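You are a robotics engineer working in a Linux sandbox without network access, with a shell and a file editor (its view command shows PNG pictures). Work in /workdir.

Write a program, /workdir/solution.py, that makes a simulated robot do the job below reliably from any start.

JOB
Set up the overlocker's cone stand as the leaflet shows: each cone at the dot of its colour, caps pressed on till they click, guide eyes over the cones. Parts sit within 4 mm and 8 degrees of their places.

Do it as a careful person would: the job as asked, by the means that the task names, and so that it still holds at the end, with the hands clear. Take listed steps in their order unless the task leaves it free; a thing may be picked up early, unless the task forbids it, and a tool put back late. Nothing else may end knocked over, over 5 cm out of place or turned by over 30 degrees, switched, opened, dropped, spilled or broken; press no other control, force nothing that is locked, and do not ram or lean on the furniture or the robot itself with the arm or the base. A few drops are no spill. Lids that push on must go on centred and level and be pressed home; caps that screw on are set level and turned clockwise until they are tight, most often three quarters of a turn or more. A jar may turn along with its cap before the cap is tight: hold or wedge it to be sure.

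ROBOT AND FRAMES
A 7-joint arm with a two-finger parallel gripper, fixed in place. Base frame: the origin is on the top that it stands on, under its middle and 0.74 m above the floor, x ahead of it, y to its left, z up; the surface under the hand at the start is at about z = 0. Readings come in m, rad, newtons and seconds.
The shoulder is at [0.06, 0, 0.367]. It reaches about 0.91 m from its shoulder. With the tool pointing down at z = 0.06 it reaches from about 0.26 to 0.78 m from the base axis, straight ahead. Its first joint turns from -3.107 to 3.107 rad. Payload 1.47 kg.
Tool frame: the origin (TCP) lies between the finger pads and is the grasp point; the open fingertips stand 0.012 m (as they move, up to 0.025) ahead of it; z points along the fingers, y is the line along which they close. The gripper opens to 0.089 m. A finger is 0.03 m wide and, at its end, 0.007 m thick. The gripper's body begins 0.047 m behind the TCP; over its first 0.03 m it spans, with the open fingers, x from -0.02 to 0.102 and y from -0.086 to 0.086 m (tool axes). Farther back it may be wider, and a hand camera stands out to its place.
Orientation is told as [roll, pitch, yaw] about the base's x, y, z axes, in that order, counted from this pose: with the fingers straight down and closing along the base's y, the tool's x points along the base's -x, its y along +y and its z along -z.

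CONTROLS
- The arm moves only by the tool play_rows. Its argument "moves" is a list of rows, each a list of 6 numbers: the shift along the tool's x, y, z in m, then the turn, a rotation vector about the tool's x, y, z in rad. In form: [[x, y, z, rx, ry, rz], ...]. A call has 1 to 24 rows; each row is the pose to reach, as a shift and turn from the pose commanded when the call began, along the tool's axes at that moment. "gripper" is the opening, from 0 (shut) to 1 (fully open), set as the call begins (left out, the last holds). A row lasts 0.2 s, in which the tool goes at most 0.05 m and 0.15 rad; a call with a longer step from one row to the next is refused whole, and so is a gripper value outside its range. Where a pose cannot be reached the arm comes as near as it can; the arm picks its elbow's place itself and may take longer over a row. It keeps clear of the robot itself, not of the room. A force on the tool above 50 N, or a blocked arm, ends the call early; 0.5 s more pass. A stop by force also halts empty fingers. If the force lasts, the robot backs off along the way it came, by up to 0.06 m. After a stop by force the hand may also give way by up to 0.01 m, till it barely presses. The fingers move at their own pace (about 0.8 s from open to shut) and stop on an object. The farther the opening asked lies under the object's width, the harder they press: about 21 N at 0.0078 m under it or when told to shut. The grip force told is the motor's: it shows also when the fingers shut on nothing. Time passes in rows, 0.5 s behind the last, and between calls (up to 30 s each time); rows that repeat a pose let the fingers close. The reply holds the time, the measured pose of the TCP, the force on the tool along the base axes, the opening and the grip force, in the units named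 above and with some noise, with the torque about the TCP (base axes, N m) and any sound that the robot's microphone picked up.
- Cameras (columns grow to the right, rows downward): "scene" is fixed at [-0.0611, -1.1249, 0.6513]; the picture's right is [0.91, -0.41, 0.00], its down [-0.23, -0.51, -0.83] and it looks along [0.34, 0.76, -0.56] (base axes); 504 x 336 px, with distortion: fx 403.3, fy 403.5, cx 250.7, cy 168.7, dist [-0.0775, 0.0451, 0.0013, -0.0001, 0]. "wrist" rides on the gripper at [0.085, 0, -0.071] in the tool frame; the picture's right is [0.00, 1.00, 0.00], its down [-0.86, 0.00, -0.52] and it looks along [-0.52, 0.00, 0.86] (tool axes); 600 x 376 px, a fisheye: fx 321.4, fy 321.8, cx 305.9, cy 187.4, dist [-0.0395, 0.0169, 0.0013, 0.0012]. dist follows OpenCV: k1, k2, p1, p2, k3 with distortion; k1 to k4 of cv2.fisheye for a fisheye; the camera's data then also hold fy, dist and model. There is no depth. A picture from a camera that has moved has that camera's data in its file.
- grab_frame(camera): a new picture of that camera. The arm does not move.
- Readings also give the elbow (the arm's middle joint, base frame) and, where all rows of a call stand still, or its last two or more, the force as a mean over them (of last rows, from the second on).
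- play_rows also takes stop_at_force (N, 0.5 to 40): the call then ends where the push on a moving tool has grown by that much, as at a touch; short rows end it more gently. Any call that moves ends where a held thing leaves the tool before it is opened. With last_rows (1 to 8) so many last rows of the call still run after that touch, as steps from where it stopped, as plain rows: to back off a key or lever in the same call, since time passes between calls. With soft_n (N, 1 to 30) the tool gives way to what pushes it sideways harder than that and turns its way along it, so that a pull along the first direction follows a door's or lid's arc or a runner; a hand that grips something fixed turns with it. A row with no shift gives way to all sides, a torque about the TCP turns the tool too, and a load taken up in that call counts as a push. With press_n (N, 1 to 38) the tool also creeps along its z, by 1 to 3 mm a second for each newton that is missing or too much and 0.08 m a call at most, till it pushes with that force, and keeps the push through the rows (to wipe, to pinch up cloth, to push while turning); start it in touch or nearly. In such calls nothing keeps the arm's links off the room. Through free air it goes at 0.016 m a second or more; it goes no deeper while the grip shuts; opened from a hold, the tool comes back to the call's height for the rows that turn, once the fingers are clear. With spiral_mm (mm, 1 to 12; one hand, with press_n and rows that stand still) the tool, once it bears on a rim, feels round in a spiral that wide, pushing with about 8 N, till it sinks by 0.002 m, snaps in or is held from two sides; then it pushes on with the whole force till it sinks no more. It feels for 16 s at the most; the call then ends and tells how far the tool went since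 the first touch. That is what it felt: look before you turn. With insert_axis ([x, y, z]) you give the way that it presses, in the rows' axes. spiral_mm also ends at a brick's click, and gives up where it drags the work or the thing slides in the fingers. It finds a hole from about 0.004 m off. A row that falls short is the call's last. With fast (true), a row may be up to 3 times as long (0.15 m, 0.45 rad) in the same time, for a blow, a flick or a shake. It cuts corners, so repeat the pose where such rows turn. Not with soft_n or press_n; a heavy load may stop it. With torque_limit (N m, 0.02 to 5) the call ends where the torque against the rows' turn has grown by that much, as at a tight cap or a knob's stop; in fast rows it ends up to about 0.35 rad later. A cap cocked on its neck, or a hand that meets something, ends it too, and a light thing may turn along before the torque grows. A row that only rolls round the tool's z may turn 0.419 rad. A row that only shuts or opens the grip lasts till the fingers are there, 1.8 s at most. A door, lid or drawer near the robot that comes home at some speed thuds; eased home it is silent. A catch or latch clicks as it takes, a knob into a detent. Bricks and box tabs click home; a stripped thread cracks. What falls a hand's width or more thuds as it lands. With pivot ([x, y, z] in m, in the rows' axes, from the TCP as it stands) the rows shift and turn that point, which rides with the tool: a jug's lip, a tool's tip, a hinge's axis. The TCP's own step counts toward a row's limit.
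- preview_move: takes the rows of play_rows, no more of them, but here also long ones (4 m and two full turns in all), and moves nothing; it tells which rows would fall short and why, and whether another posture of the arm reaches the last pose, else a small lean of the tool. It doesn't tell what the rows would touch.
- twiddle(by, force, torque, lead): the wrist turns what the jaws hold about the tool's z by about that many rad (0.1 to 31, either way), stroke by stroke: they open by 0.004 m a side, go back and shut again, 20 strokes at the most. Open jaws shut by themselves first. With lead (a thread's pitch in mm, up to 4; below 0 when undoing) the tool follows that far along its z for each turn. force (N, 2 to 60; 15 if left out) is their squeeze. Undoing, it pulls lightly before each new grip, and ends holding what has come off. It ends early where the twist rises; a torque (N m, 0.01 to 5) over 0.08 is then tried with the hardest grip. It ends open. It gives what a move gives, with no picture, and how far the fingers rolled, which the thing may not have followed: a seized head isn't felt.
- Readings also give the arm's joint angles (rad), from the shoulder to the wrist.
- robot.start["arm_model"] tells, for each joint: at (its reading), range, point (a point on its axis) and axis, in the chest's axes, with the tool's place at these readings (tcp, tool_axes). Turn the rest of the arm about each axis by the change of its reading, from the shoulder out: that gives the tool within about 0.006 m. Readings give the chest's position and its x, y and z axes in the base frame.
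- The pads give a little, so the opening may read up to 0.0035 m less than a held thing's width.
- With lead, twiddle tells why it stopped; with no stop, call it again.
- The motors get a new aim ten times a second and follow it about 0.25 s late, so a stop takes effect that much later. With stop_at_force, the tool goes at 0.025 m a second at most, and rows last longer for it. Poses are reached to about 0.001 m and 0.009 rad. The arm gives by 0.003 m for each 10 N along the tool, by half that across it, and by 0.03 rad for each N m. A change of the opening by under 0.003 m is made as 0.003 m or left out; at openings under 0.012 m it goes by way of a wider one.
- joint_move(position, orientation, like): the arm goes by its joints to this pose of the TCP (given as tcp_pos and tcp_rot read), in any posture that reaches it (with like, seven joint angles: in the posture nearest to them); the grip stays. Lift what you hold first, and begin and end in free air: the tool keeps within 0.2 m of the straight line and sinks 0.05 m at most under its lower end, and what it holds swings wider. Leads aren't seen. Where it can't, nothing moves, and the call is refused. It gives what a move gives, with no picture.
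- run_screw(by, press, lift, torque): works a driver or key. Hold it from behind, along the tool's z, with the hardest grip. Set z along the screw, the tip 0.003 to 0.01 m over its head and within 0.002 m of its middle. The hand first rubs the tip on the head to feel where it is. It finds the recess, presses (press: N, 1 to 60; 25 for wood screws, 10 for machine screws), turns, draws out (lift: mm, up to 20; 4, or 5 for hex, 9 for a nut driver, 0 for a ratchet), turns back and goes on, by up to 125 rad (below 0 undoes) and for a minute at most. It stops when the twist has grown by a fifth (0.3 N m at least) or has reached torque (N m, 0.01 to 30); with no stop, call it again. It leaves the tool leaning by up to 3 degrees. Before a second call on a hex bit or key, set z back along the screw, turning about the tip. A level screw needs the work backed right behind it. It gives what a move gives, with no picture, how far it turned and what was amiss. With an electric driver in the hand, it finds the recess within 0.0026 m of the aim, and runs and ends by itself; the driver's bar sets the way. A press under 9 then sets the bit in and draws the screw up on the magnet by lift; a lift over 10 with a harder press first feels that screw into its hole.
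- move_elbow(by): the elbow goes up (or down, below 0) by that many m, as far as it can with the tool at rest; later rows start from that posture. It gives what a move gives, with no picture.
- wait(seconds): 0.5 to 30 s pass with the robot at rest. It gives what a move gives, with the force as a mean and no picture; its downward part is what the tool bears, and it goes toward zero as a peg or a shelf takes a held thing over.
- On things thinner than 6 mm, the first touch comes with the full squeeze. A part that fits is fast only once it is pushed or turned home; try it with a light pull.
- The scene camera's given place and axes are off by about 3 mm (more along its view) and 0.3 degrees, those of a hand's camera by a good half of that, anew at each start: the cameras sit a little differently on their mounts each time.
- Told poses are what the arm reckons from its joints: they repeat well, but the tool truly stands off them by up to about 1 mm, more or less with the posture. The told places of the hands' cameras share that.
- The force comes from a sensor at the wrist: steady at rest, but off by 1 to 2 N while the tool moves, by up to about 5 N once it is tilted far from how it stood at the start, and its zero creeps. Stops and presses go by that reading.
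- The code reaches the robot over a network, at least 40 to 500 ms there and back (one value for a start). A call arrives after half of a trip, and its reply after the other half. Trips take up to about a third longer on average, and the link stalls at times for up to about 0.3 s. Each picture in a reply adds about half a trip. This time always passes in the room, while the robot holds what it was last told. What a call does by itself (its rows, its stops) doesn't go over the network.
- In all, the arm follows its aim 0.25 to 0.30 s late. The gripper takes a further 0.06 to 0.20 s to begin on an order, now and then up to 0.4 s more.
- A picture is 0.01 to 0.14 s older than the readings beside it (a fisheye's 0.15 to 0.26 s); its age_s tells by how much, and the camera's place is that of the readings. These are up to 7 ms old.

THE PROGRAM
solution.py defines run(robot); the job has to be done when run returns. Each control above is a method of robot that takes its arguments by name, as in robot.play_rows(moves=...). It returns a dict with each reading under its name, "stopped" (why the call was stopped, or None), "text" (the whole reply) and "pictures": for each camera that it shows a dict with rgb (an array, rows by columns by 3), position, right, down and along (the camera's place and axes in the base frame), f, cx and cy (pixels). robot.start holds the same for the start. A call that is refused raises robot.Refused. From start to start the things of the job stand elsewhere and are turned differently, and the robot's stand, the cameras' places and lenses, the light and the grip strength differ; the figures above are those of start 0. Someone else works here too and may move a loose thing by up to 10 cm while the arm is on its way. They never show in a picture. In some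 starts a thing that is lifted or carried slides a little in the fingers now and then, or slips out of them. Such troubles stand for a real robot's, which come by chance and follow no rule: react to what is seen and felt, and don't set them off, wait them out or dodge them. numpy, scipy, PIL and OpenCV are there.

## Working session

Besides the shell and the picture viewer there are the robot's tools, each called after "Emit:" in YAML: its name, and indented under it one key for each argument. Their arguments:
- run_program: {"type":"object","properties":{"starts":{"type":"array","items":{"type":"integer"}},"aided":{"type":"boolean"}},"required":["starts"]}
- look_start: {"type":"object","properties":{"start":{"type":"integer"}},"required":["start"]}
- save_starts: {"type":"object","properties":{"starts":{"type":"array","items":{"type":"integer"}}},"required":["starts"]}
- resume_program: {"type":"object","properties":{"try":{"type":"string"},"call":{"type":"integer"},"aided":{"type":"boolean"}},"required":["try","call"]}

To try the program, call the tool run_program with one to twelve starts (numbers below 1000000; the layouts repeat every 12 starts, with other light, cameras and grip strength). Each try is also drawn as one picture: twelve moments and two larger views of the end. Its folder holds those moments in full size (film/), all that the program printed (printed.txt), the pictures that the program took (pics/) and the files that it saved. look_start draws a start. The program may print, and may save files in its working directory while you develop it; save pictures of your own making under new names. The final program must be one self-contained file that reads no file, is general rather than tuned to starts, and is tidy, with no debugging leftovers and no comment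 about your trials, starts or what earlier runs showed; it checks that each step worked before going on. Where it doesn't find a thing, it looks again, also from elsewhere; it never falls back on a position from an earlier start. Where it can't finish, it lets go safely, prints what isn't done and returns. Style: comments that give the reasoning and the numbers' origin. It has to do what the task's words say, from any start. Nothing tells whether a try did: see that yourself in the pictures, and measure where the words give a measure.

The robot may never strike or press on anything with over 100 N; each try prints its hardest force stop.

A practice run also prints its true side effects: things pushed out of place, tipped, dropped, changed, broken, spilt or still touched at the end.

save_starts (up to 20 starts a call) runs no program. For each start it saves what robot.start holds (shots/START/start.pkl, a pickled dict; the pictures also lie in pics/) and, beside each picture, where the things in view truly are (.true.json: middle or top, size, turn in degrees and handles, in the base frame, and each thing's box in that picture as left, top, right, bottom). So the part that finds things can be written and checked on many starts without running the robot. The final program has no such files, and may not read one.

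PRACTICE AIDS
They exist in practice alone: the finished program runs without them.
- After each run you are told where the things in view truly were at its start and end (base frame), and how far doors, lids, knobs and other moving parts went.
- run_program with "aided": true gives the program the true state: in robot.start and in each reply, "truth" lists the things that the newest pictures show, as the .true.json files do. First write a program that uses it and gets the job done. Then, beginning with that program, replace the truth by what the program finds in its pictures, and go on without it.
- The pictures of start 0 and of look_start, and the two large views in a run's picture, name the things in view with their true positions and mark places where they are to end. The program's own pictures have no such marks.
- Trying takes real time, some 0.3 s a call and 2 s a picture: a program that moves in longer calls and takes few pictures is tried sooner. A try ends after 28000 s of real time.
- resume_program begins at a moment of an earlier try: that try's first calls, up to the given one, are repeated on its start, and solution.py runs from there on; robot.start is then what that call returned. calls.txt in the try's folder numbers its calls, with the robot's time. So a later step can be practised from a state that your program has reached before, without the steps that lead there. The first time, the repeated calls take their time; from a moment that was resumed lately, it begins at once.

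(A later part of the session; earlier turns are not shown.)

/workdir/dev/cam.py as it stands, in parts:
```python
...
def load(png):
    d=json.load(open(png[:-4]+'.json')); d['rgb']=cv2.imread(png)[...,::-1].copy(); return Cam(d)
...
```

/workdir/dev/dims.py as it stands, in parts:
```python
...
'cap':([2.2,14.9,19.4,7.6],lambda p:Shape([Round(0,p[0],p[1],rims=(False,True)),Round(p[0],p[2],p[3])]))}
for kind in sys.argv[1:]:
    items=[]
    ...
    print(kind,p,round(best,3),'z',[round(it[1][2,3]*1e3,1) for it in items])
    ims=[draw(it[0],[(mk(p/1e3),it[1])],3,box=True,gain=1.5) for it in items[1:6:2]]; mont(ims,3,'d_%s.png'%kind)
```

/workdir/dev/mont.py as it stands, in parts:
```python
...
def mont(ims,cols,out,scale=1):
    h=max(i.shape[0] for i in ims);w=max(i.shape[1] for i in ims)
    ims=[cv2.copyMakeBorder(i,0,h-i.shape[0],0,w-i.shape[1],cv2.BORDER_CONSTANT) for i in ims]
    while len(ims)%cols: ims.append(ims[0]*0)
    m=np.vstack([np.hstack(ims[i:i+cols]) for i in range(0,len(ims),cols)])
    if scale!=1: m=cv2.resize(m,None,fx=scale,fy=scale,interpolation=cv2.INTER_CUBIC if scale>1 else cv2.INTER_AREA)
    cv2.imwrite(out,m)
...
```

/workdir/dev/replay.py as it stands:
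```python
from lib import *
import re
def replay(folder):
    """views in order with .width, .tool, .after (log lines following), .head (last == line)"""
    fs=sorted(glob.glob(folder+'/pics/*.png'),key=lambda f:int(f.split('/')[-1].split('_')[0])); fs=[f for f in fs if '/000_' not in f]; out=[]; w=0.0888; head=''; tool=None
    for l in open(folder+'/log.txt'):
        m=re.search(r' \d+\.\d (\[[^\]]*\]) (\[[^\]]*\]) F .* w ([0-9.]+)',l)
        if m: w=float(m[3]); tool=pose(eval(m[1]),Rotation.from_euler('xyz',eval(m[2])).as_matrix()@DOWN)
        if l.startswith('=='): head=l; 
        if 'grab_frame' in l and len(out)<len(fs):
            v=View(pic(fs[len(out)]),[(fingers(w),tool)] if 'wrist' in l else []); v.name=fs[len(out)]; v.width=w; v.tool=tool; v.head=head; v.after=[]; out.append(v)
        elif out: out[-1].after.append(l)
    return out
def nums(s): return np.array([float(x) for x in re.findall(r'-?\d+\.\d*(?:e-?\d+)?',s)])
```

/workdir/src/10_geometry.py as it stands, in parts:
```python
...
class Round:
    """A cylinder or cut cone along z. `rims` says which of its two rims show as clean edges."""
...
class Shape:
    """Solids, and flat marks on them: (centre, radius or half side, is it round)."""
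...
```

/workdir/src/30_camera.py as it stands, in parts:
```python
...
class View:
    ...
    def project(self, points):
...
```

View /workdir/start0/pics/000_scene.png

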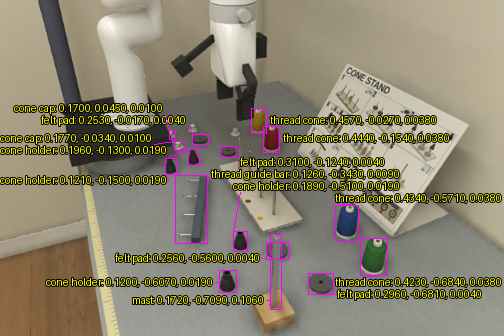

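```bash
cd /workdir && grep -v -E "^(moment|width|grip_force|joint angles|elbow|joints allow|chest|   confirm)" runs/008_start0/log.txt | grep -E "^(==|in hand|stand|pin off|foot|felt|spiral|pressed|held|mast|the tool went|stopped)" | cut -c1-200 | sed -n 20,260p
```

```text
the tool went since the first touch: [-0.0007, 0.0008, -0.0059]
stopped in row 5: it sank and bears again, or is held from two sides; the commanded pose is now the measured one
== fetch pad [ 0.296  -0.6811  0.    ] [-1.2375  0.7236  0.0271 -0.0715 -0.2     0.    ]
held [-7.8234 -0.3021 27.4885]
== place pad (0.036, 0) [-1.0163  0.4563  0.0767  0.2336 -0.201  -0.005 ] foot 0.04820014893444892
in hand support 0.58 seen 0.69 shift [ 1.4418  0.7767 -2.3945] turn [ 0.0041 -0.0543  0.0001] sd [0.1922 0.0805 0.2775 8.0403 5.8075 0.01  ]
stand support 0.96 seen 0.53 [ 0.1759 -0.5669  0.1511] [-0.0012  0.0013  0.0004] mount [0.1213 0.2608 0.7763]
pin off [0.105  0.5845 0.157 ]
foot [  0.5695  -0.0182 118.4602]
felt False [ 0.7711 -0.2037 95.0575]
spiral [-0.0548 -0.599  47.996 ] 0.2, -0.36, 2.93]
the tool went since the first touch: [-0.0001, -0.0002, -0.0414]
== fetch pad [ 0.2517 -0.0169  0.    ] [-0.0878  0.193   0.029   0.0878  0.5    -0.    ]
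held [13.0996 -0.3107 27.0284]
== place pad (0.108, 0) [-1.0907  0.5183  0.0682  0.0454  0.501   0.    ] foot 0.038200143009430934
in hand support 0.42 seen 0.80 shift [-3.2433 -0.0277  2.017 ] turn [-0.0243  0.0216  0.    ] sd [0.2774 0.0605 0.1175 4.0509 2.5485 0.01  ]
stand support 0.91 seen 0.77 [ 0.9603 -0.4867  0.8392] [-0.0035 -0.0001 -0.0009] mount [0.1378 0.1896 0.5683]
pin off [-0.6557  0.8765  0.635 ]
foot [ -0.6933   0.1388 119.0045]
felt False [ -0.6645  -0.2101 115.0072]
spiral [-0.09   -0.0934 50.2188] orce: [0.73, 0.28, 3.43]
the tool went since the first touch: [0.0, 0.0, -0.0489]
== fetch holder [ 0.1951 -0.1309  0.    ] [-0.764   0.1923  0.0549  0.2404  0.5     0.    ]
held [22.2999  0.3393 50.0503]
== place holder (-0.108, 0) [-0.7925  0.3449  0.0768  0.0047  0.503  -0.005 ] foot 0.022200160784485078
in hand support 0.85 seen 0.63 shift [-1.8256  0.077   1.2761] turn [-0.0035  0.0124  0.    ] sd [0.0957 0.0435 0.0664 1.7778 3.7514 0.01  ]
stand support 0.93 seen 0.27 [1.0436 0.1157 0.3606] [-0.0011 -0.0007 -0.003 ] mount [0.1378 0.1896 0.5683]
pin off [-0.5353  0.5086  0.4975]
foot [  0.6912   0.3034 118.4088]
felt False [ 0.1912  0.1034 22.6088]
== fetch holder [ 0.1887 -0.5109 -0.    ] [-1.324   0.5269  0.0508  0.015  -0.     -0.    ]
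held [-1.0178  0.2927 51.1979]
== place holder (-0.036, 0) [-0.921   0.3957  0.0734  0.1326  0.     -0.002 ] foot 0.02220015485946704
in hand support 0.85 seen 0.46 shift [-0.699   0.5434  0.4901] turn [0.0023 0.0064 0.    ] sd [0.0923 0.0436 0.1932 1.9382 3.7354 0.01  ]
stand support 0.83 seen 0.71 [0.6522 0.0272 0.1863] [ 0.0002  0.0004 -0.0004] mount [0.1575 0.1826 0.5079]
pin off [-0.5164  0.5089  0.1732]
foot [  0.307   -0.2852 119.1988]
felt False [-0.493  -0.1852 22.1988]
== fetch holder [ 0.1201 -0.6072  0.    ] [-1.4721  0.6102  0.0508 -0.0987  0.     -0.    ]
held [-1.0218  1.2018 50.2974]
== place holder (0.036, 0) [-1.018   0.4553  0.0725 -0.0284  0.004   0.004 ] foot 0.02220014893444902
in hand support 0.89 seen 0.45 shift [-0.9786  0.2468  0.4479] turn [-0.0004  0.0039  0.    ] sd [0.094  0.0593 0.1754 2.0649 3.3276 0.01  ]
stand support 0.85 seen 0.54 [ 0.276  -0.3959  0.541 ] [-0.0021  0.0007 -0.0015] mount [0.1285 0.169  0.5016]
pin off [-0.0907  0.4079  0.5239]
foot [ -0.0603  -0.2547 119.0554]
felt False [ 0.0397 -0.5547 21.9554]
== fetch holder [ 0.1204 -0.1508  0.    ] [-1.2056  0.1691  0.0548 -0.3652  0.65   -0.    ]
held [28.5175  0.4868 48.4537]
== place holder (0.108, 0) [-1.0907  0.5236  0.078   0.044   0.655   0.002 ] foot 0.02220014300943099
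in hand support 0.59 seen 0.66 shift [0.5804 0.5693 0.131 ] turn [ 0.0147 -0.0223 -0.    ] sd [0.1276 0.0388 0.0425 2.6784 4.2565 0.01  ]
stand support 0.90 seen 0.72 [ 0.6549 -0.3606  0.8717] [-0.0021 -0.0007 -0.0016] mount [0.1548 0.1725 0.3842]
pin off [-0.4422  0.5352  0.6893]
foot [  0.5014  -0.7078 119.3773]
felt False [-0.0986  0.6922 64.5773]
spiral [-0.274   1.0341 18.0171]  0.15, 1.621, -0.124]
the tool went since the first touch: [0.0003, -0.0004, -0.0037]
stopped in row 5: it sank and bears again, or is held from two sides; the commanded pose is now the measured one
== fetch cone [ 0.4341 -0.5708 -0.    ] [-0.9906  0.6825  0.0595 -0.0566  0.     -0.    ]
held [ 0.5031  0.1985 59.6982]
== place cone (-0.108, 0) [-0.7927  0.3401  0.0819  0.0043  0.005   0.002 ] foot 0.02220016078448507
in hand support 0.59 seen 0.72 shift [-0.1444  0.4142  0.5604] turn [ 0.0004  0.0021 -0.    ] sd [0.0817 0.0317 0.0974 0.6071 2.0073 0.01  ]
stand support 0.93 seen 0.35 [0.6167 0.2833 0.0673] [ 0.0018  0.0004 -0.0002] mount [0.1686 0.191  0.3348]
pin off [-0.5385  0.4114 -0.094 ]
foot [ -0.2421  -0.1338 119.2619]
felt False [ 0.4252 -1.1331 21.0613]
== fetch cone [ 0.4229 -0.6841 -0.    ] [-1.0832  0.7712  0.0633  0.036  -0.35   -0.    ]
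held [-18.739   -0.3215  60.2266]
== place cone (-0.036, 0) [-0.9183  0.3919  0.0852 -0.3946 -0.351  -0.003 ] foot 0.022200154859467025
in hand support 0.67 seen 0.78 shift [-0.7824 -0.2093  0.8224] turn [-0.0046  0.0026  0.    ] sd [0.0666 0.043  0.1103 0.7326 1.2098 0.01  ]
stand support 0.92 seen 0.42 [-0.2924  0.0972  1.3615] [-0.0032 -0.0004 -0.001 ] mount [0.1358 0.2549 0.3673]
pin off [-0.346  -0.426   1.4039]
foot [ -0.1999   0.9152 118.5093]
felt False [ 0.8156 -0.3546 22.7096]
== fetch cone [ 0.4426 -0.1546  0.    ] [-0.384   0.4127  0.0595  0.1222  0.     -0.    ]
held [-0.0404  0.0509 59.3997]
== place cone (0.036, 0) [-1.0178  0.4541  0.0816 -0.0316  0.     -0.002 ] foot 0.022200148934449014
in hand support 0.55 seen 0.72 shift [0.6204 0.6258 0.7108] turn [-0.0007 -0.0103 -0.    ] sd [0.068  0.0462 0.0956 0.7416 1.5705 0.01  ]
stand support 0.94 seen 0.40 [-0.0229 -0.3948  0.6118] [-0.0017  0.0015 -0.0011] mount [0.1235 0.2455 0.3684]
pin off [0.0774 0.2417 0.6277]
foot [ -0.3705  -0.3608 119.4095]
felt False [ 0.0295  0.2392 22.4095]
== fetch cone [ 0.4554 -0.028   0.    ] [-0.0708  0.3964  0.0595  0.0708  0.     -0.    ]
held [ 0.2372  0.1759 59.4003]
== place cone (0.108, 0) [-1.0914  0.5163  0.0816  0.0474 -0.002   0.003 ] foot 0.022200143009430996
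in hand support 0.59 seen 0.72 shift [-2.1217  0.1809  2.1156] turn [-0.0032  0.0054  0.    ] sd [0.0932 0.035  0.0794 0.5883 1.5436 0.01  ]
stand support 0.90 seen 0.31 [-0.6202 -0.1797  1.0741] [-0.0026  0.0091 -0.0009] mount [0.0859 0.2459 0.4244]
pin off [-0.4045  0.3039  1.7701]
foot [  0.3928  -0.1863 119.0111]
felt False [ 0.7928 -0.0863 22.8111]
== fetch cap [ 0.3725 -0.0253 -0.    ] [-0.0809  0.3135  0.0295  0.0809 -0.      0.    ]
held [ 0.5957  0.0274 30.0985]
== place cap (-0.108, 0) [-0.7926  0.3397  0.1292  0.0032  0.002  -0.002 ] foot 0.09910016078448472
in hand support 0.81 seen 0.29 shift [ 0.0694  0.3554 -0.0103] turn [-0.0069  0.0136  0.    ] sd [0.1714 0.1343 0.1647 8.8962 6.0489 0.01  ]
stand support 0.90 seen 0.20 [0.4472 0.1926 0.5852] [-0.0001 -0.0002 -0.002 ] mount [0.0859 0.2459 0.4244]
pin off [-0.2256  0.1617  0.6038]
foot [ -0.7577   0.3261 119.691 ]
felt False [  0.0423   0.0261 113.691 ]
pressed [ 0.0945  0.5038 96.9002] , 0.421, 0.061]
the tool went since the first touch: [0.0007, 0.0004, -0.0032]
stopped in row 11: it sank and bears again, or is held from two sides; the commanded pose is now the measured one
== fetch cap [ 0.1756 -0.0349  0.    ] [-0.2913  0.1279  0.0335  0.0295  0.65    0.    ]
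held [14.804  -0.2846 30.7335]
== place cap (-0.036, 0) [-0.9189  0.4016  0.1325  0.1254  0.654  -0.004 ] foot 0.0991001548594667
in hand support 0.72 seen 0.36 shift [ 2.1098  0.2275 -0.7481] turn [-0.0024  0.0616  0.    ] sd [0.4144 0.2552 0.092  6.4093 5.313  0.01  ]
stand support 0.90 seen 0.10 [ 1.7705 -0.2581 -0.7563] [ 0.0009 -0.0127  0.0003] mount [0.0859 0.2459 0.4244]
pin off [ 0.025   0.4735 -0.4623]
foot [ -0.0403  -0.1595 119.0958]
felt False [  0.0597   0.0405 114.1958]
pressed [-3.3965  3.9363 96.9597] , 1.464, -0.044]
the tool went since the first touch: [-0.0029, 0.0041, -0.0173]
stopped in row 11: it sank and bears again, or is held from two sides; the commanded pose is now the measured one
== fetch cap [0.25   0.0579 0.    ] [ 0.2949  0.2029  0.0336 -0.0331  0.5     0.    ]
held [12.9373  0.2867 31.5777]
== place cap (0.036, 0) [-1.0181  0.458   0.133  -0.0297  0.504   0.002 ] foot 0.09910014893444867
in hand support 0.84 seen 0.36 shift [-1.3104  0.4917  1.5755] turn [ 0.0019 -0.0029  0.    ] sd [0.2432 0.155  0.0881 7.1381 4.6078 0.01  ]
stand support 0.91 seen 0.32 [ 0.8223 -0.1615  0.8737] [-0.0013 -0.0008 -0.0036] mount [0.0497 0.2632 0.3324]
pin off [-0.4946  0.6466  0.8281]
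foot [  0.0643   0.8176 118.4817]
felt False [  0.3601   0.4141 101.7817]
pressed [ 0.2418 -0.1334 98.3239]  1.243, 0.007]
the tool went since the first touch: [-0.0007, 0.0007, -0.0032]
stopped in row 11: it sank and bears again, or is held from two sides; the commanded pose is now the measured one
== fetch cap [0.1686 0.0442 0.    ] [ 0.3791  0.1244  0.0335 -0.1173  0.65    0.    ]
held [14.9869 -0.073  30.8032]
== place cap (0.108, 0) [-1.0907  0.5233  0.1327  0.0374  0.649  -0.004 ] foot 0.09910014300943067
in hand support 0.76 seen 0.36 shift [1.5353 0.2718 0.0688] turn [ 0.0014  0.0166 -0.    ] sd [0.549  0.2035 0.1308 6.7606 6.5687 0.01  ]
stand support 0.95 seen 0.30 [ 0.8236 -0.4683  1.0419] [ 0.0005 -0.0012 -0.004 ] mount [0.0497 0.2632 0.3324]
pin off [-0.3081  0.8577  0.955 ]
foot [ -0.0695   0.2969 118.8139]
felt False [ -0.0695  -0.0031 114.5139]
pressed [-2.0672  3.3987 96.9714] 1.726, -0.038]
the tool went since the first touch: [-0.0017, 0.0036, -0.0173]
stopped in row 11: it sank and bears again, or is held from two sides; the commanded pose is now the measured one
== fetch mast [ 0.1727 -0.7089  0.006 ] [-1.4127  0.7157  0.1933 -0.1719 -0.2    -0.    ]
mast 0.9 0.8695652173913043 [-0.694  -0.3407  0.1297]
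mast 0.7909090909090909 0.88 [ 0.6903 -1.7541  2.3852]
held [-34.7442   0.6069 184.133 ]
== place mast (0, 0.042) [-0.8931  0.4475  0.2054 -0.6764 -0.1963  0.0006] foot 0.018000151354226696
in hand support 0.92 seen 0.60 shift [-1.8919 -0.0373  2.3641] turn [-0.0002 -0.0003  0.0008] sd [ 0.1423  0.1195  0.4375  1.0391  1.6062 16.4536]
stand support 0.97 seen 0.33 [0.5758 0.2222 1.0911] [-0.0014  0.0022 -0.0016] mount [-0.0052  0.2308  0.3661]
pin off [-0.2626  0.6613  1.1499]
foot [ 0.0541 -0.0828 49.683 ]
felt False [ 0.1541 -0.6828 46.083 ]
spiral [-0.2828 -0.0599 15.3151] ]
the tool went since the first touch: [-0.0004, 0.0019, -0.0014]
== fetch bar [ 0.1446 -0.3511 -0.    ] [-1.3344  0.3612  0.028  -0.6298 -0.     -0.    ]
held [-0.6473 -0.1842 27.901 ]
== place bar (0, 0.042) [-0.8967  0.4494  0.2339 -0.6777 -0.      0.005 ] foot 0.20600015135422584
in hand support 0.91 seen 0.28 shift [-0.9019  0.1516  1.2699] turn [ 0.001   0.0058 -0.0006] sd [0.11   0.0789 0.1842 4.4871 3.0314 0.3779]
stand support 1.00 seen 0.13 [0.979  0.3267 1.1461] [-0.0202  0.0011 -0.0015] mount [-0.0052  0.2308  0.3661]
pin off [-4.7915  1.1884  1.9475]
foot [ -0.399   -0.171  223.5687]
felt True [ -0.299   -0.771  201.9687]
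```

View /workdir/runs/008_start0/film.png

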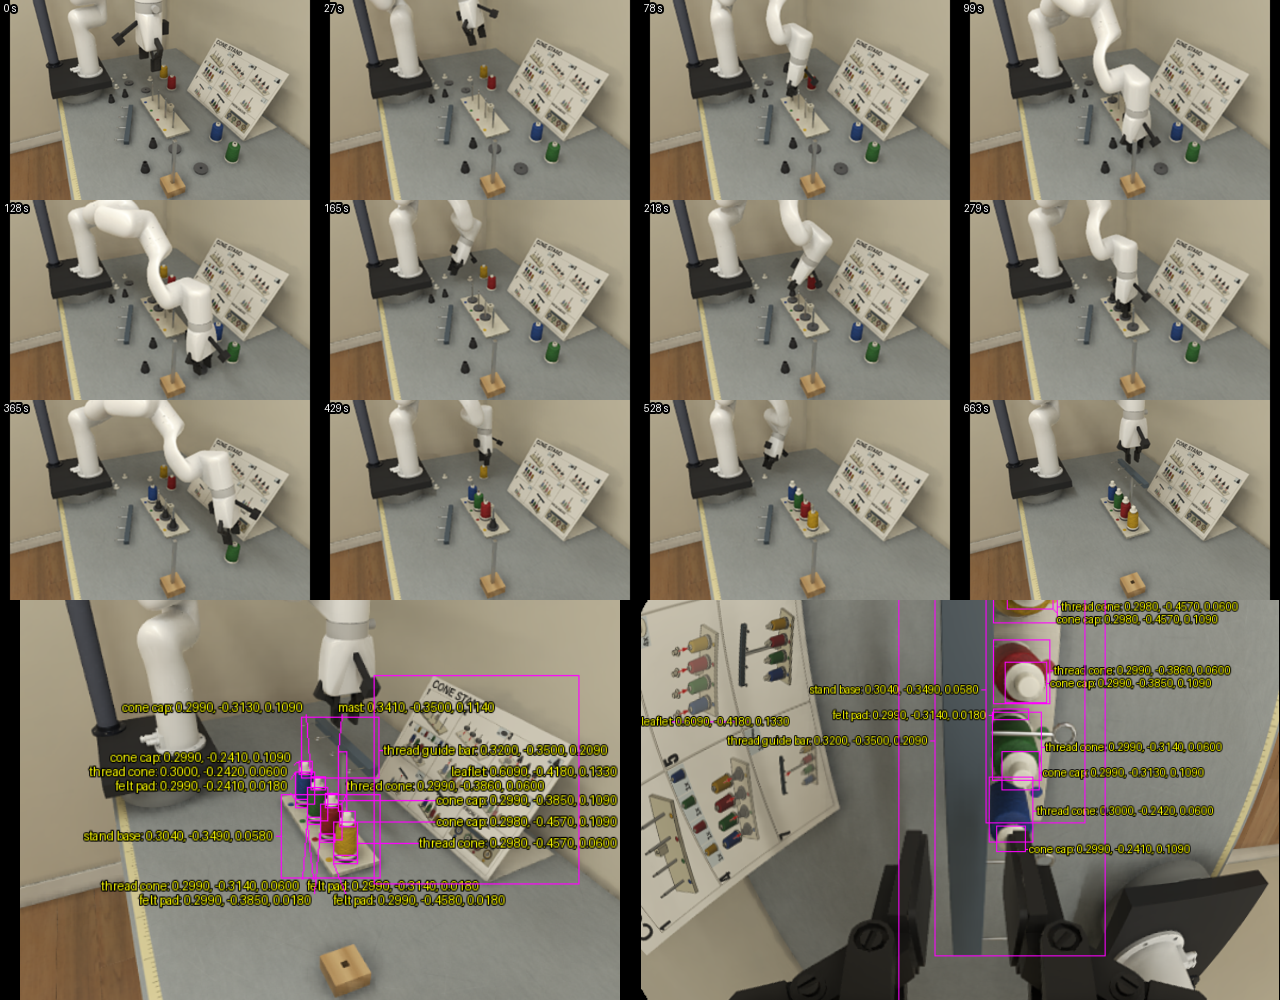

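```bash
cd /workdir && grep -o -h -E "stopped in row [0-9]+: [^{]*" runs/00[2-8]_start0/log.txt runs/00[2-8]_start0/printed.txt 2>/dev/null | sed -E 's/row [0-9]+/row N/' | sort | uniq -c | cut -c1-260; grep -n "heard" runs/008_start0/log.txt | cut -c1-420 | head; sed -n 1,12p runs/008_start0/calls.txt | cut -c1-200; python3 - <<'E'
import json
d=json.load(open('/workdir/shots/0/pics/000_scene.true.json'))
print(d.keys())
seen=set()
for t in d['things']:
    if t['name'] not in seen: print(t); seen.add(t['name'])
E
```

```text
      6 stopped in row N: it sank and bears again, or is held from two sides; the commanded pose is now the measured one
      6 stopped in row N: it sank and bears again, or is held from two sides; the commanded pose is now the measured one 
     26 stopped in row N: the force on the tool changed by as much as was asked; the commanded pose now lies on the row's line, as far along as the tool got 
479:  258 play_rows 11 {'press_n': 30, 'insert_axis': [0.020998456534033816, -0.009997628451947687, 0.9997295195444238], 'spiral_mm': 3} 485.7 [0.2993, -0.2409, 0.127] [0.021, -0.012, 2.349] F [-1.61, 0.01, 7.28] w 0.0161 18.6 q [-0.87  0.03  0.08  2.71 -0.06  0.42  0.06] stopped in row 11: it sank and bears again, or is held from two sides; the commanded pose is now the measured one {'the tool went since the first t
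486:heard: snap
516:  277 play_rows 11 {'press_n': 30, 'insert_axis': [0.6571262909383763, -0.010552582233359642, 0.753706627784167], 'spiral_mm': 3} 517.9 [0.3041, -0.3181, 0.1303] [0.021, -0.731, 2.349] F [-0.32, -0.08, 8.01] w 0.0156 18.9 q [-0.89  0.66  0.02  1.75 -0.08  1.46 -0.04] stopped in row 11: it sank and bears again, or is held from two sides; the commanded pose is now the measured one {'the tool went since the first to
523:heard: snap
554:  297 play_rows 11 {'press_n': 30, 'insert_axis': [0.484682372748824, 0.0017493792927052165, 0.8746884800994355], 'spiral_mm': 3} 552.8 [0.2996, -0.3872, 0.1307] [0.0, -0.48, 2.091] F [-1.2, 0.87, 7.84] w 0.0156 17.8 q [-0.99  0.6  -0.04  1.78  0.03  1.24  0.01] stopped in row 11: it sank and bears again, or is held from two sides; the commanded pose is now the measured one {'the tool went since the first touch':
561:heard: snap
593:  318 play_rows 11 {'press_n': 30, 'insert_axis': [0.6178457408525216, 0.0, 0.7862993326401839], 'spiral_mm': 3} 589.0 [0.3009, -0.4616, 0.1303] [0.012, -0.672, 2.087] F [-0.71, 1.15, 7.85] w 0.0156 18.5 q [-1.05  1.03 -0.04  1.05  0.    1.73 -0.04] stopped in row 11: it sank and bears again, or is held from two sides; the commanded pose is now the measured one {'the tool went since the first touch': [-0.0017, 0.
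600:heard: snap
1 3.1 s play_rows
2 6.1 s joint_move
3 9.6 s play_rows
4 9.8 s grab_frame
5 14.5 s play_rows
6 17.4 s play_rows
7 17.6 s grab_frame
8 22.2 s play_rows
9 22.4 s grab_frame
10 24.9 s play_rows
11 25.1 s grab_frame
12 27.4 s play_rows
dict_keys(['time_s', 'things'])
{'name': 'felt pad', 'centre': [0.31, -0.124, 0.004], 'size': [0.05, 0.05, 0.008], 'yaw': -84.0, 'tilt': 0, 'foot_top_z': [0.0, 0.008], 'box': [220, 146, 236, 157]}
{'name': 'cone holder', 'centre': [0.196, -0.13, 0.019], 'size': [0.033, 0.033, 0.038], 'yaw': -74.0, 'tilt': 0, 'foot_top_z': [0.0, 0.038], 'box': [188, 149, 199, 165]}
{'name': 'thread cone', 'centre': [0.434, -0.571, 0.038], 'size': [0.05, 0.05, 0.076], 'yaw': -67.0, 'tilt': 0, 'foot_top_z': [0.0, 0.076], 'box': [335, 205, 358, 240]}
{'name': 'mast', 'centre': [0.172, -0.709, 0.106], 'size': [0.01, 0.01, 0.2], 'yaw': -91.0, 'tilt': 0, 'foot_top_z': [0.006, 0.206], 'box': [270, 234, 281, 309]}
{'name': 'thread guide bar', 'centre': [0.126, -0.343, 0.009], 'size': [0.244, 0.06, 0.018], 'yaw': -113.0, 'tilt': 0, 'foot_top_z': [0.0, 0.018], 'box': [175, 175, 207, 243]}
{'name': 'cone cap', 'centre': [0.177, -0.034, 0.01], 'size': [0.03, 0.03, 0.02], 'yaw': -94.0, 'tilt': 0, 'foot_top_z': [0.0, 0.02], 'box': [174, 141, 184, 150]}
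```

```bash
cd /workdir/dev && cat mont.py crop.py && cat > t_show.py <<'E'
from replay import *
V=replay('/workdir/runs/008_start0')
for i,v in enumerate(V): print(i,v.name[-13:-10],v.head[3:14].strip(),round(v.width*1e3),end=' | ')
def crop(v,c,h=60,s=3,g=1.5):
    p=v.project(np.array([c]))[0].astype(int); im=v.rgb.astype(np.uint8)[...,::-1]
    im=cv2.copyMakeBorder(im,h,h,h,h,0)[p[1]:p[1]+2*h,p[0]:p[0]+2*h]
    return (255*(cv2.resize(im,None,fx=s,fy=s,interpolation=cv2.INTER_CUBIC)/255.)**(1/g)).astype(np.uint8)
ims=[]
for v in V:
    if v.head.startswith('== fetch cap'): ims.append(crop(v,[*nums(v.head)[:2],0.01],50,3))
mont(ims,4,'v.png')
E
python3 t_show.py
```

```text
import sys,cv2,numpy as np
def mont(ims,cols,out,scale=1):
    h=max(i.shape[0] for i in ims);w=max(i.shape[1] for i in ims)
    ims=[cv2.copyMakeBorder(i,0,h-i.shape[0],0,w-i.shape[1],cv2.BORDER_CONSTANT) for i in ims]
    while len(ims)%cols: ims.append(ims[0]*0)
    m=np.vstack([np.hstack(ims[i:i+cols]) for i in range(0,len(ims),cols)])
    if scale!=1: m=cv2.resize(m,None,fx=scale,fy=scale,interpolation=cv2.INTER_CUBIC if scale>1 else cv2.INTER_AREA)
    cv2.imwrite(out,m)
if __name__=='__main__':
    ims=[]
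    for f in sys.argv[3:]:
        i=cv2.imread(f);cv2.putText(i,f.split('/')[-1][:-4],(3,14),0,0.5,(0,255,255),1);ims.append(i)
    mont(ims,int(sys.argv[1]),'/workdir/dev/v.png',float(sys.argv[2]))
import sys,cv2,numpy as np
from mont import mont
def crop(f,x0,y0,w,h,s,gain=1.0,step=10):
    im=cv2.imread(f) if isinstance(f,str) else f
    M=np.array([[s,0,-x0*s+s/2-.5],[0,s,-y0*s+s/2-.5]],float)
    c=cv2.warpAffine(im,M,(w*s,h*s),flags=cv2.INTER_CUBIC)
    c=(255*(c/255.)**(1/gain)).astype(np.uint8)
    for x in range((x0//step+1)*step,x0+w,step):
        X=int((x-x0+.5)*s); cv2.line(c,(X,0),(X,6),(0,255,255),1); 
        if x%(2*step)==0: cv2.putText(c,str(x),(X-12,18),0,0.4,(0,255,255),1)
    for y in range((y0//step+1)*step,y0+h,step):
        Y=int((y-y0+.5)*s); cv2.line(c,(0,Y),(6,Y),(0,255,255),1)
        if y%(2*step)==0: cv2.putText(c,str(y),(8,Y+4),0,0.4,(0,255,255),1)
    return c
0 005  89 | 1 009  89 | 2 012  89 | 3 014  89 | 4 017  89 | 5 019  89 | 6 023 fetch pad [ 63 | 7 027 fetch pad [ 63 | 8 033 place pad ( 42 | 9 036 place pad ( 42 | 10 039 place pad ( 42 | 11 042 place pad ( 56 | 12 049 fetch pad [ 62 | 13 052 fetch pad [ 62 | 14 059 place pad ( 42 | 15 062 place pad ( 42 | 16 065 place pad ( 44 | 17 068 place pad ( 56 | 18 072 fetch pad [ 62 | 19 075 fetch pad [ 62 | 20 081 place pad ( 42 | 21 085 place pad ( 42 | 22 088 place pad ( 42 | 23 091 place pad ( 57 | 24 095 fetch pad [ 62 | 25 098 fetch pad [ 62 | 26 105 place pad ( 42 | 27 109 place pad ( 42 | 28 112 place pad ( 43 | 29 115 place pad ( 56 | 30 118 fetch holde 29 | 31 122 fetch holde 29 | 32 127 place holde 16 | 33 132 place holde 16 | 34 135 place holde 24 | 35 138 fetch holde 30 | 36 142 fetch holde 30 | 37 147 place holde 16 | 38 152 place holde 16 | 39 155 place holde 24 | 40 158 fetch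 holde 30 | 41 162 fetch holde 30 | 42 167 place holde 15 | 43 172 place holde 15 | 44 175 place holde 24 | 45 178 fetch holde 30 | 46 181 fetch holde 30 | 47 187 place holde 15 | 48 190 place holde 15 | 49 193 place holde 15 | 50 196 place holde 24 | 51 199 fetch cone 57 | 52 202 fetch cone 57 | 53 208 place cone 43 | 54 212 place cone 43 | 55 215 place cone 51 | 56 218 fetch cone 57 | 57 222 fetch cone 57 | 58 227 place cone 43 | 59 232 place cone 43 | 60 235 place cone 51 | 61 240 fetch cone 57 | 62 243 fetch cone 57 | 63 249 place cone 43 | 64 253 place cone 43 | 65 256 place cone 51 | 66 259 fetch cone 57 | 67 263 fetch cone 57 | 68 269 place cone 43 | 69 273 place cone 43 | 70 277 place cone 51 | 71 281 fetch cap [ 29 | 72 284 fetch cap [ 29 | 73 289 place cap ( 16 | 74 292 place cap ( 16 | 75 295 place cap ( 16 | 76 298 place cap ( 23 | 77 301 fetch cap [ 29 | 78 304 fetch cap [ 29 | 79 310 place cap ( 16 | 80 313 place cap ( 16 | 81 315 place cap ( 16 | 82 318 place cap ( 23 | 83 321 fetch cap [ 29 | 84 325 fetch cap [ 29 | 85 331 place cap ( 16 | 86 334 place cap ( 16 | 87 336 place cap ( 16 | 88 339 place cap ( 23 | 89 344 fetch cap [ 29 | 90 347 fetch cap [ 29 | 91 353 place cap ( 16 | 92 356 place cap ( 16 | 93 359 place cap ( 16 | 94 362 place cap ( 23 | 95 365 fetch mast 23 | 96 368 fetch mast 23 | 97 374 place mast 10 | 98 377 place mast 10 | 99 380 place mast 10 | 100 383 place mast 18 | 101 386 fetch bar [ 34 | 102 389 fetch bar [ 34 | 103 394 place bar ( 20 | 104 397 place bar ( 20 | 105 400 place bar ( 28 | 
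```

View /workdir/dev/v.png

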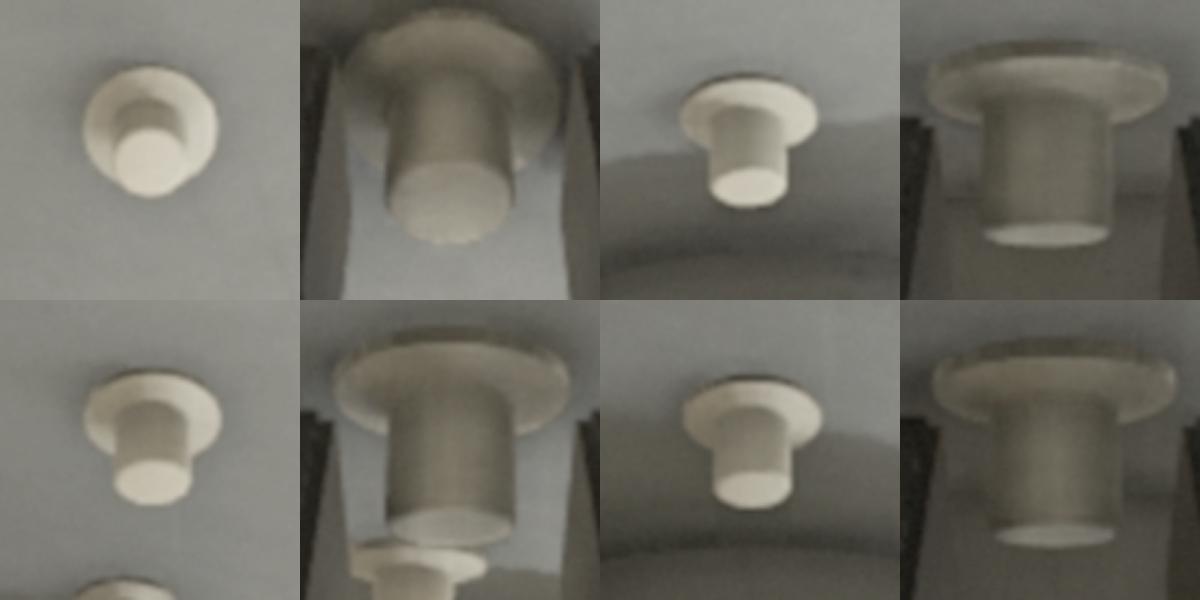

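```bash
cd /workdir/dev && python3 - <<'E'
import re
s=open('dims.py').read()
a=s.index("MK={"); b=s.index("for kind in")
s=s[:a]+"""MK={'pad':([7.6,24.6,4.1],lambda p:Shape([Round(0,p[0],p[1])],[((0,0,p[0]),p[2],True)])),
'cone':([3.6,25.1,64.0,22.7,20.4,75.6,8.5,4.4,67.5,4.5],lambda p:Shape([Round(0,p[0],p[1],rims=(False,True)),Round(p[9],p[2],p[3],p[4],rims=(False,False)),Round(p[2],p[8],p[4]-0.001,p[6],rims=(False,False)),Round(p[8],p[5],p[6],rims=(False,True))],[((0,0,p[5]),p[7],True)])),
'cap':([2.6,14.9,20.0,7.9,7.4],lambda p:Shape([Round(0,p[0],p[1],rims=(True,True)),Round(p[0],p[2]-0.001,p[3],rims=(False,False)),Round(p[2]-0.001,p[2],p[3],p[4],rims=(False,True))]))}
"""+s[b:]
s=s.replace("items[1:6:2]]; mont(ims,3,","items[:4]]; mont(ims,4,")
open('dims.py','w').write(s)
E
(python3 dims.py cap > o1.txt &  python3 dims.py cone > o2.txt; wait); cat o1.txt o2.txt; python3 -c "
from mont import *
mont([cv2.imread('d_cap.png'),cv2.resize(cv2.imread('d_cone.png'),None,fx=.6,fy=.6)],1,'v.png')"
```

```text
cap 8 start 0.745
cap [ 2.3 15.  19.8  8.   7.4] 0.769 z [np.float64(-0.2), np.float64(0.6), np.float64(0.8), np.float64(1.4), np.float64(0.3), np.float64(1.0), np.float64(0.8), np.float64(1.7)]
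cone 8 start 0.815
cone [ 4.2 25.1 64.4 22.7 20.4 75.6  8.4  4.5 68.3  4.5] 0.84 z [np.float64(0.5), np.float64(1.3), np.float64(0.2), np.float64(0.3), np.float64(0.7), np.float64(1.1), np.float64(0.1), np.float64(1.6)]
```

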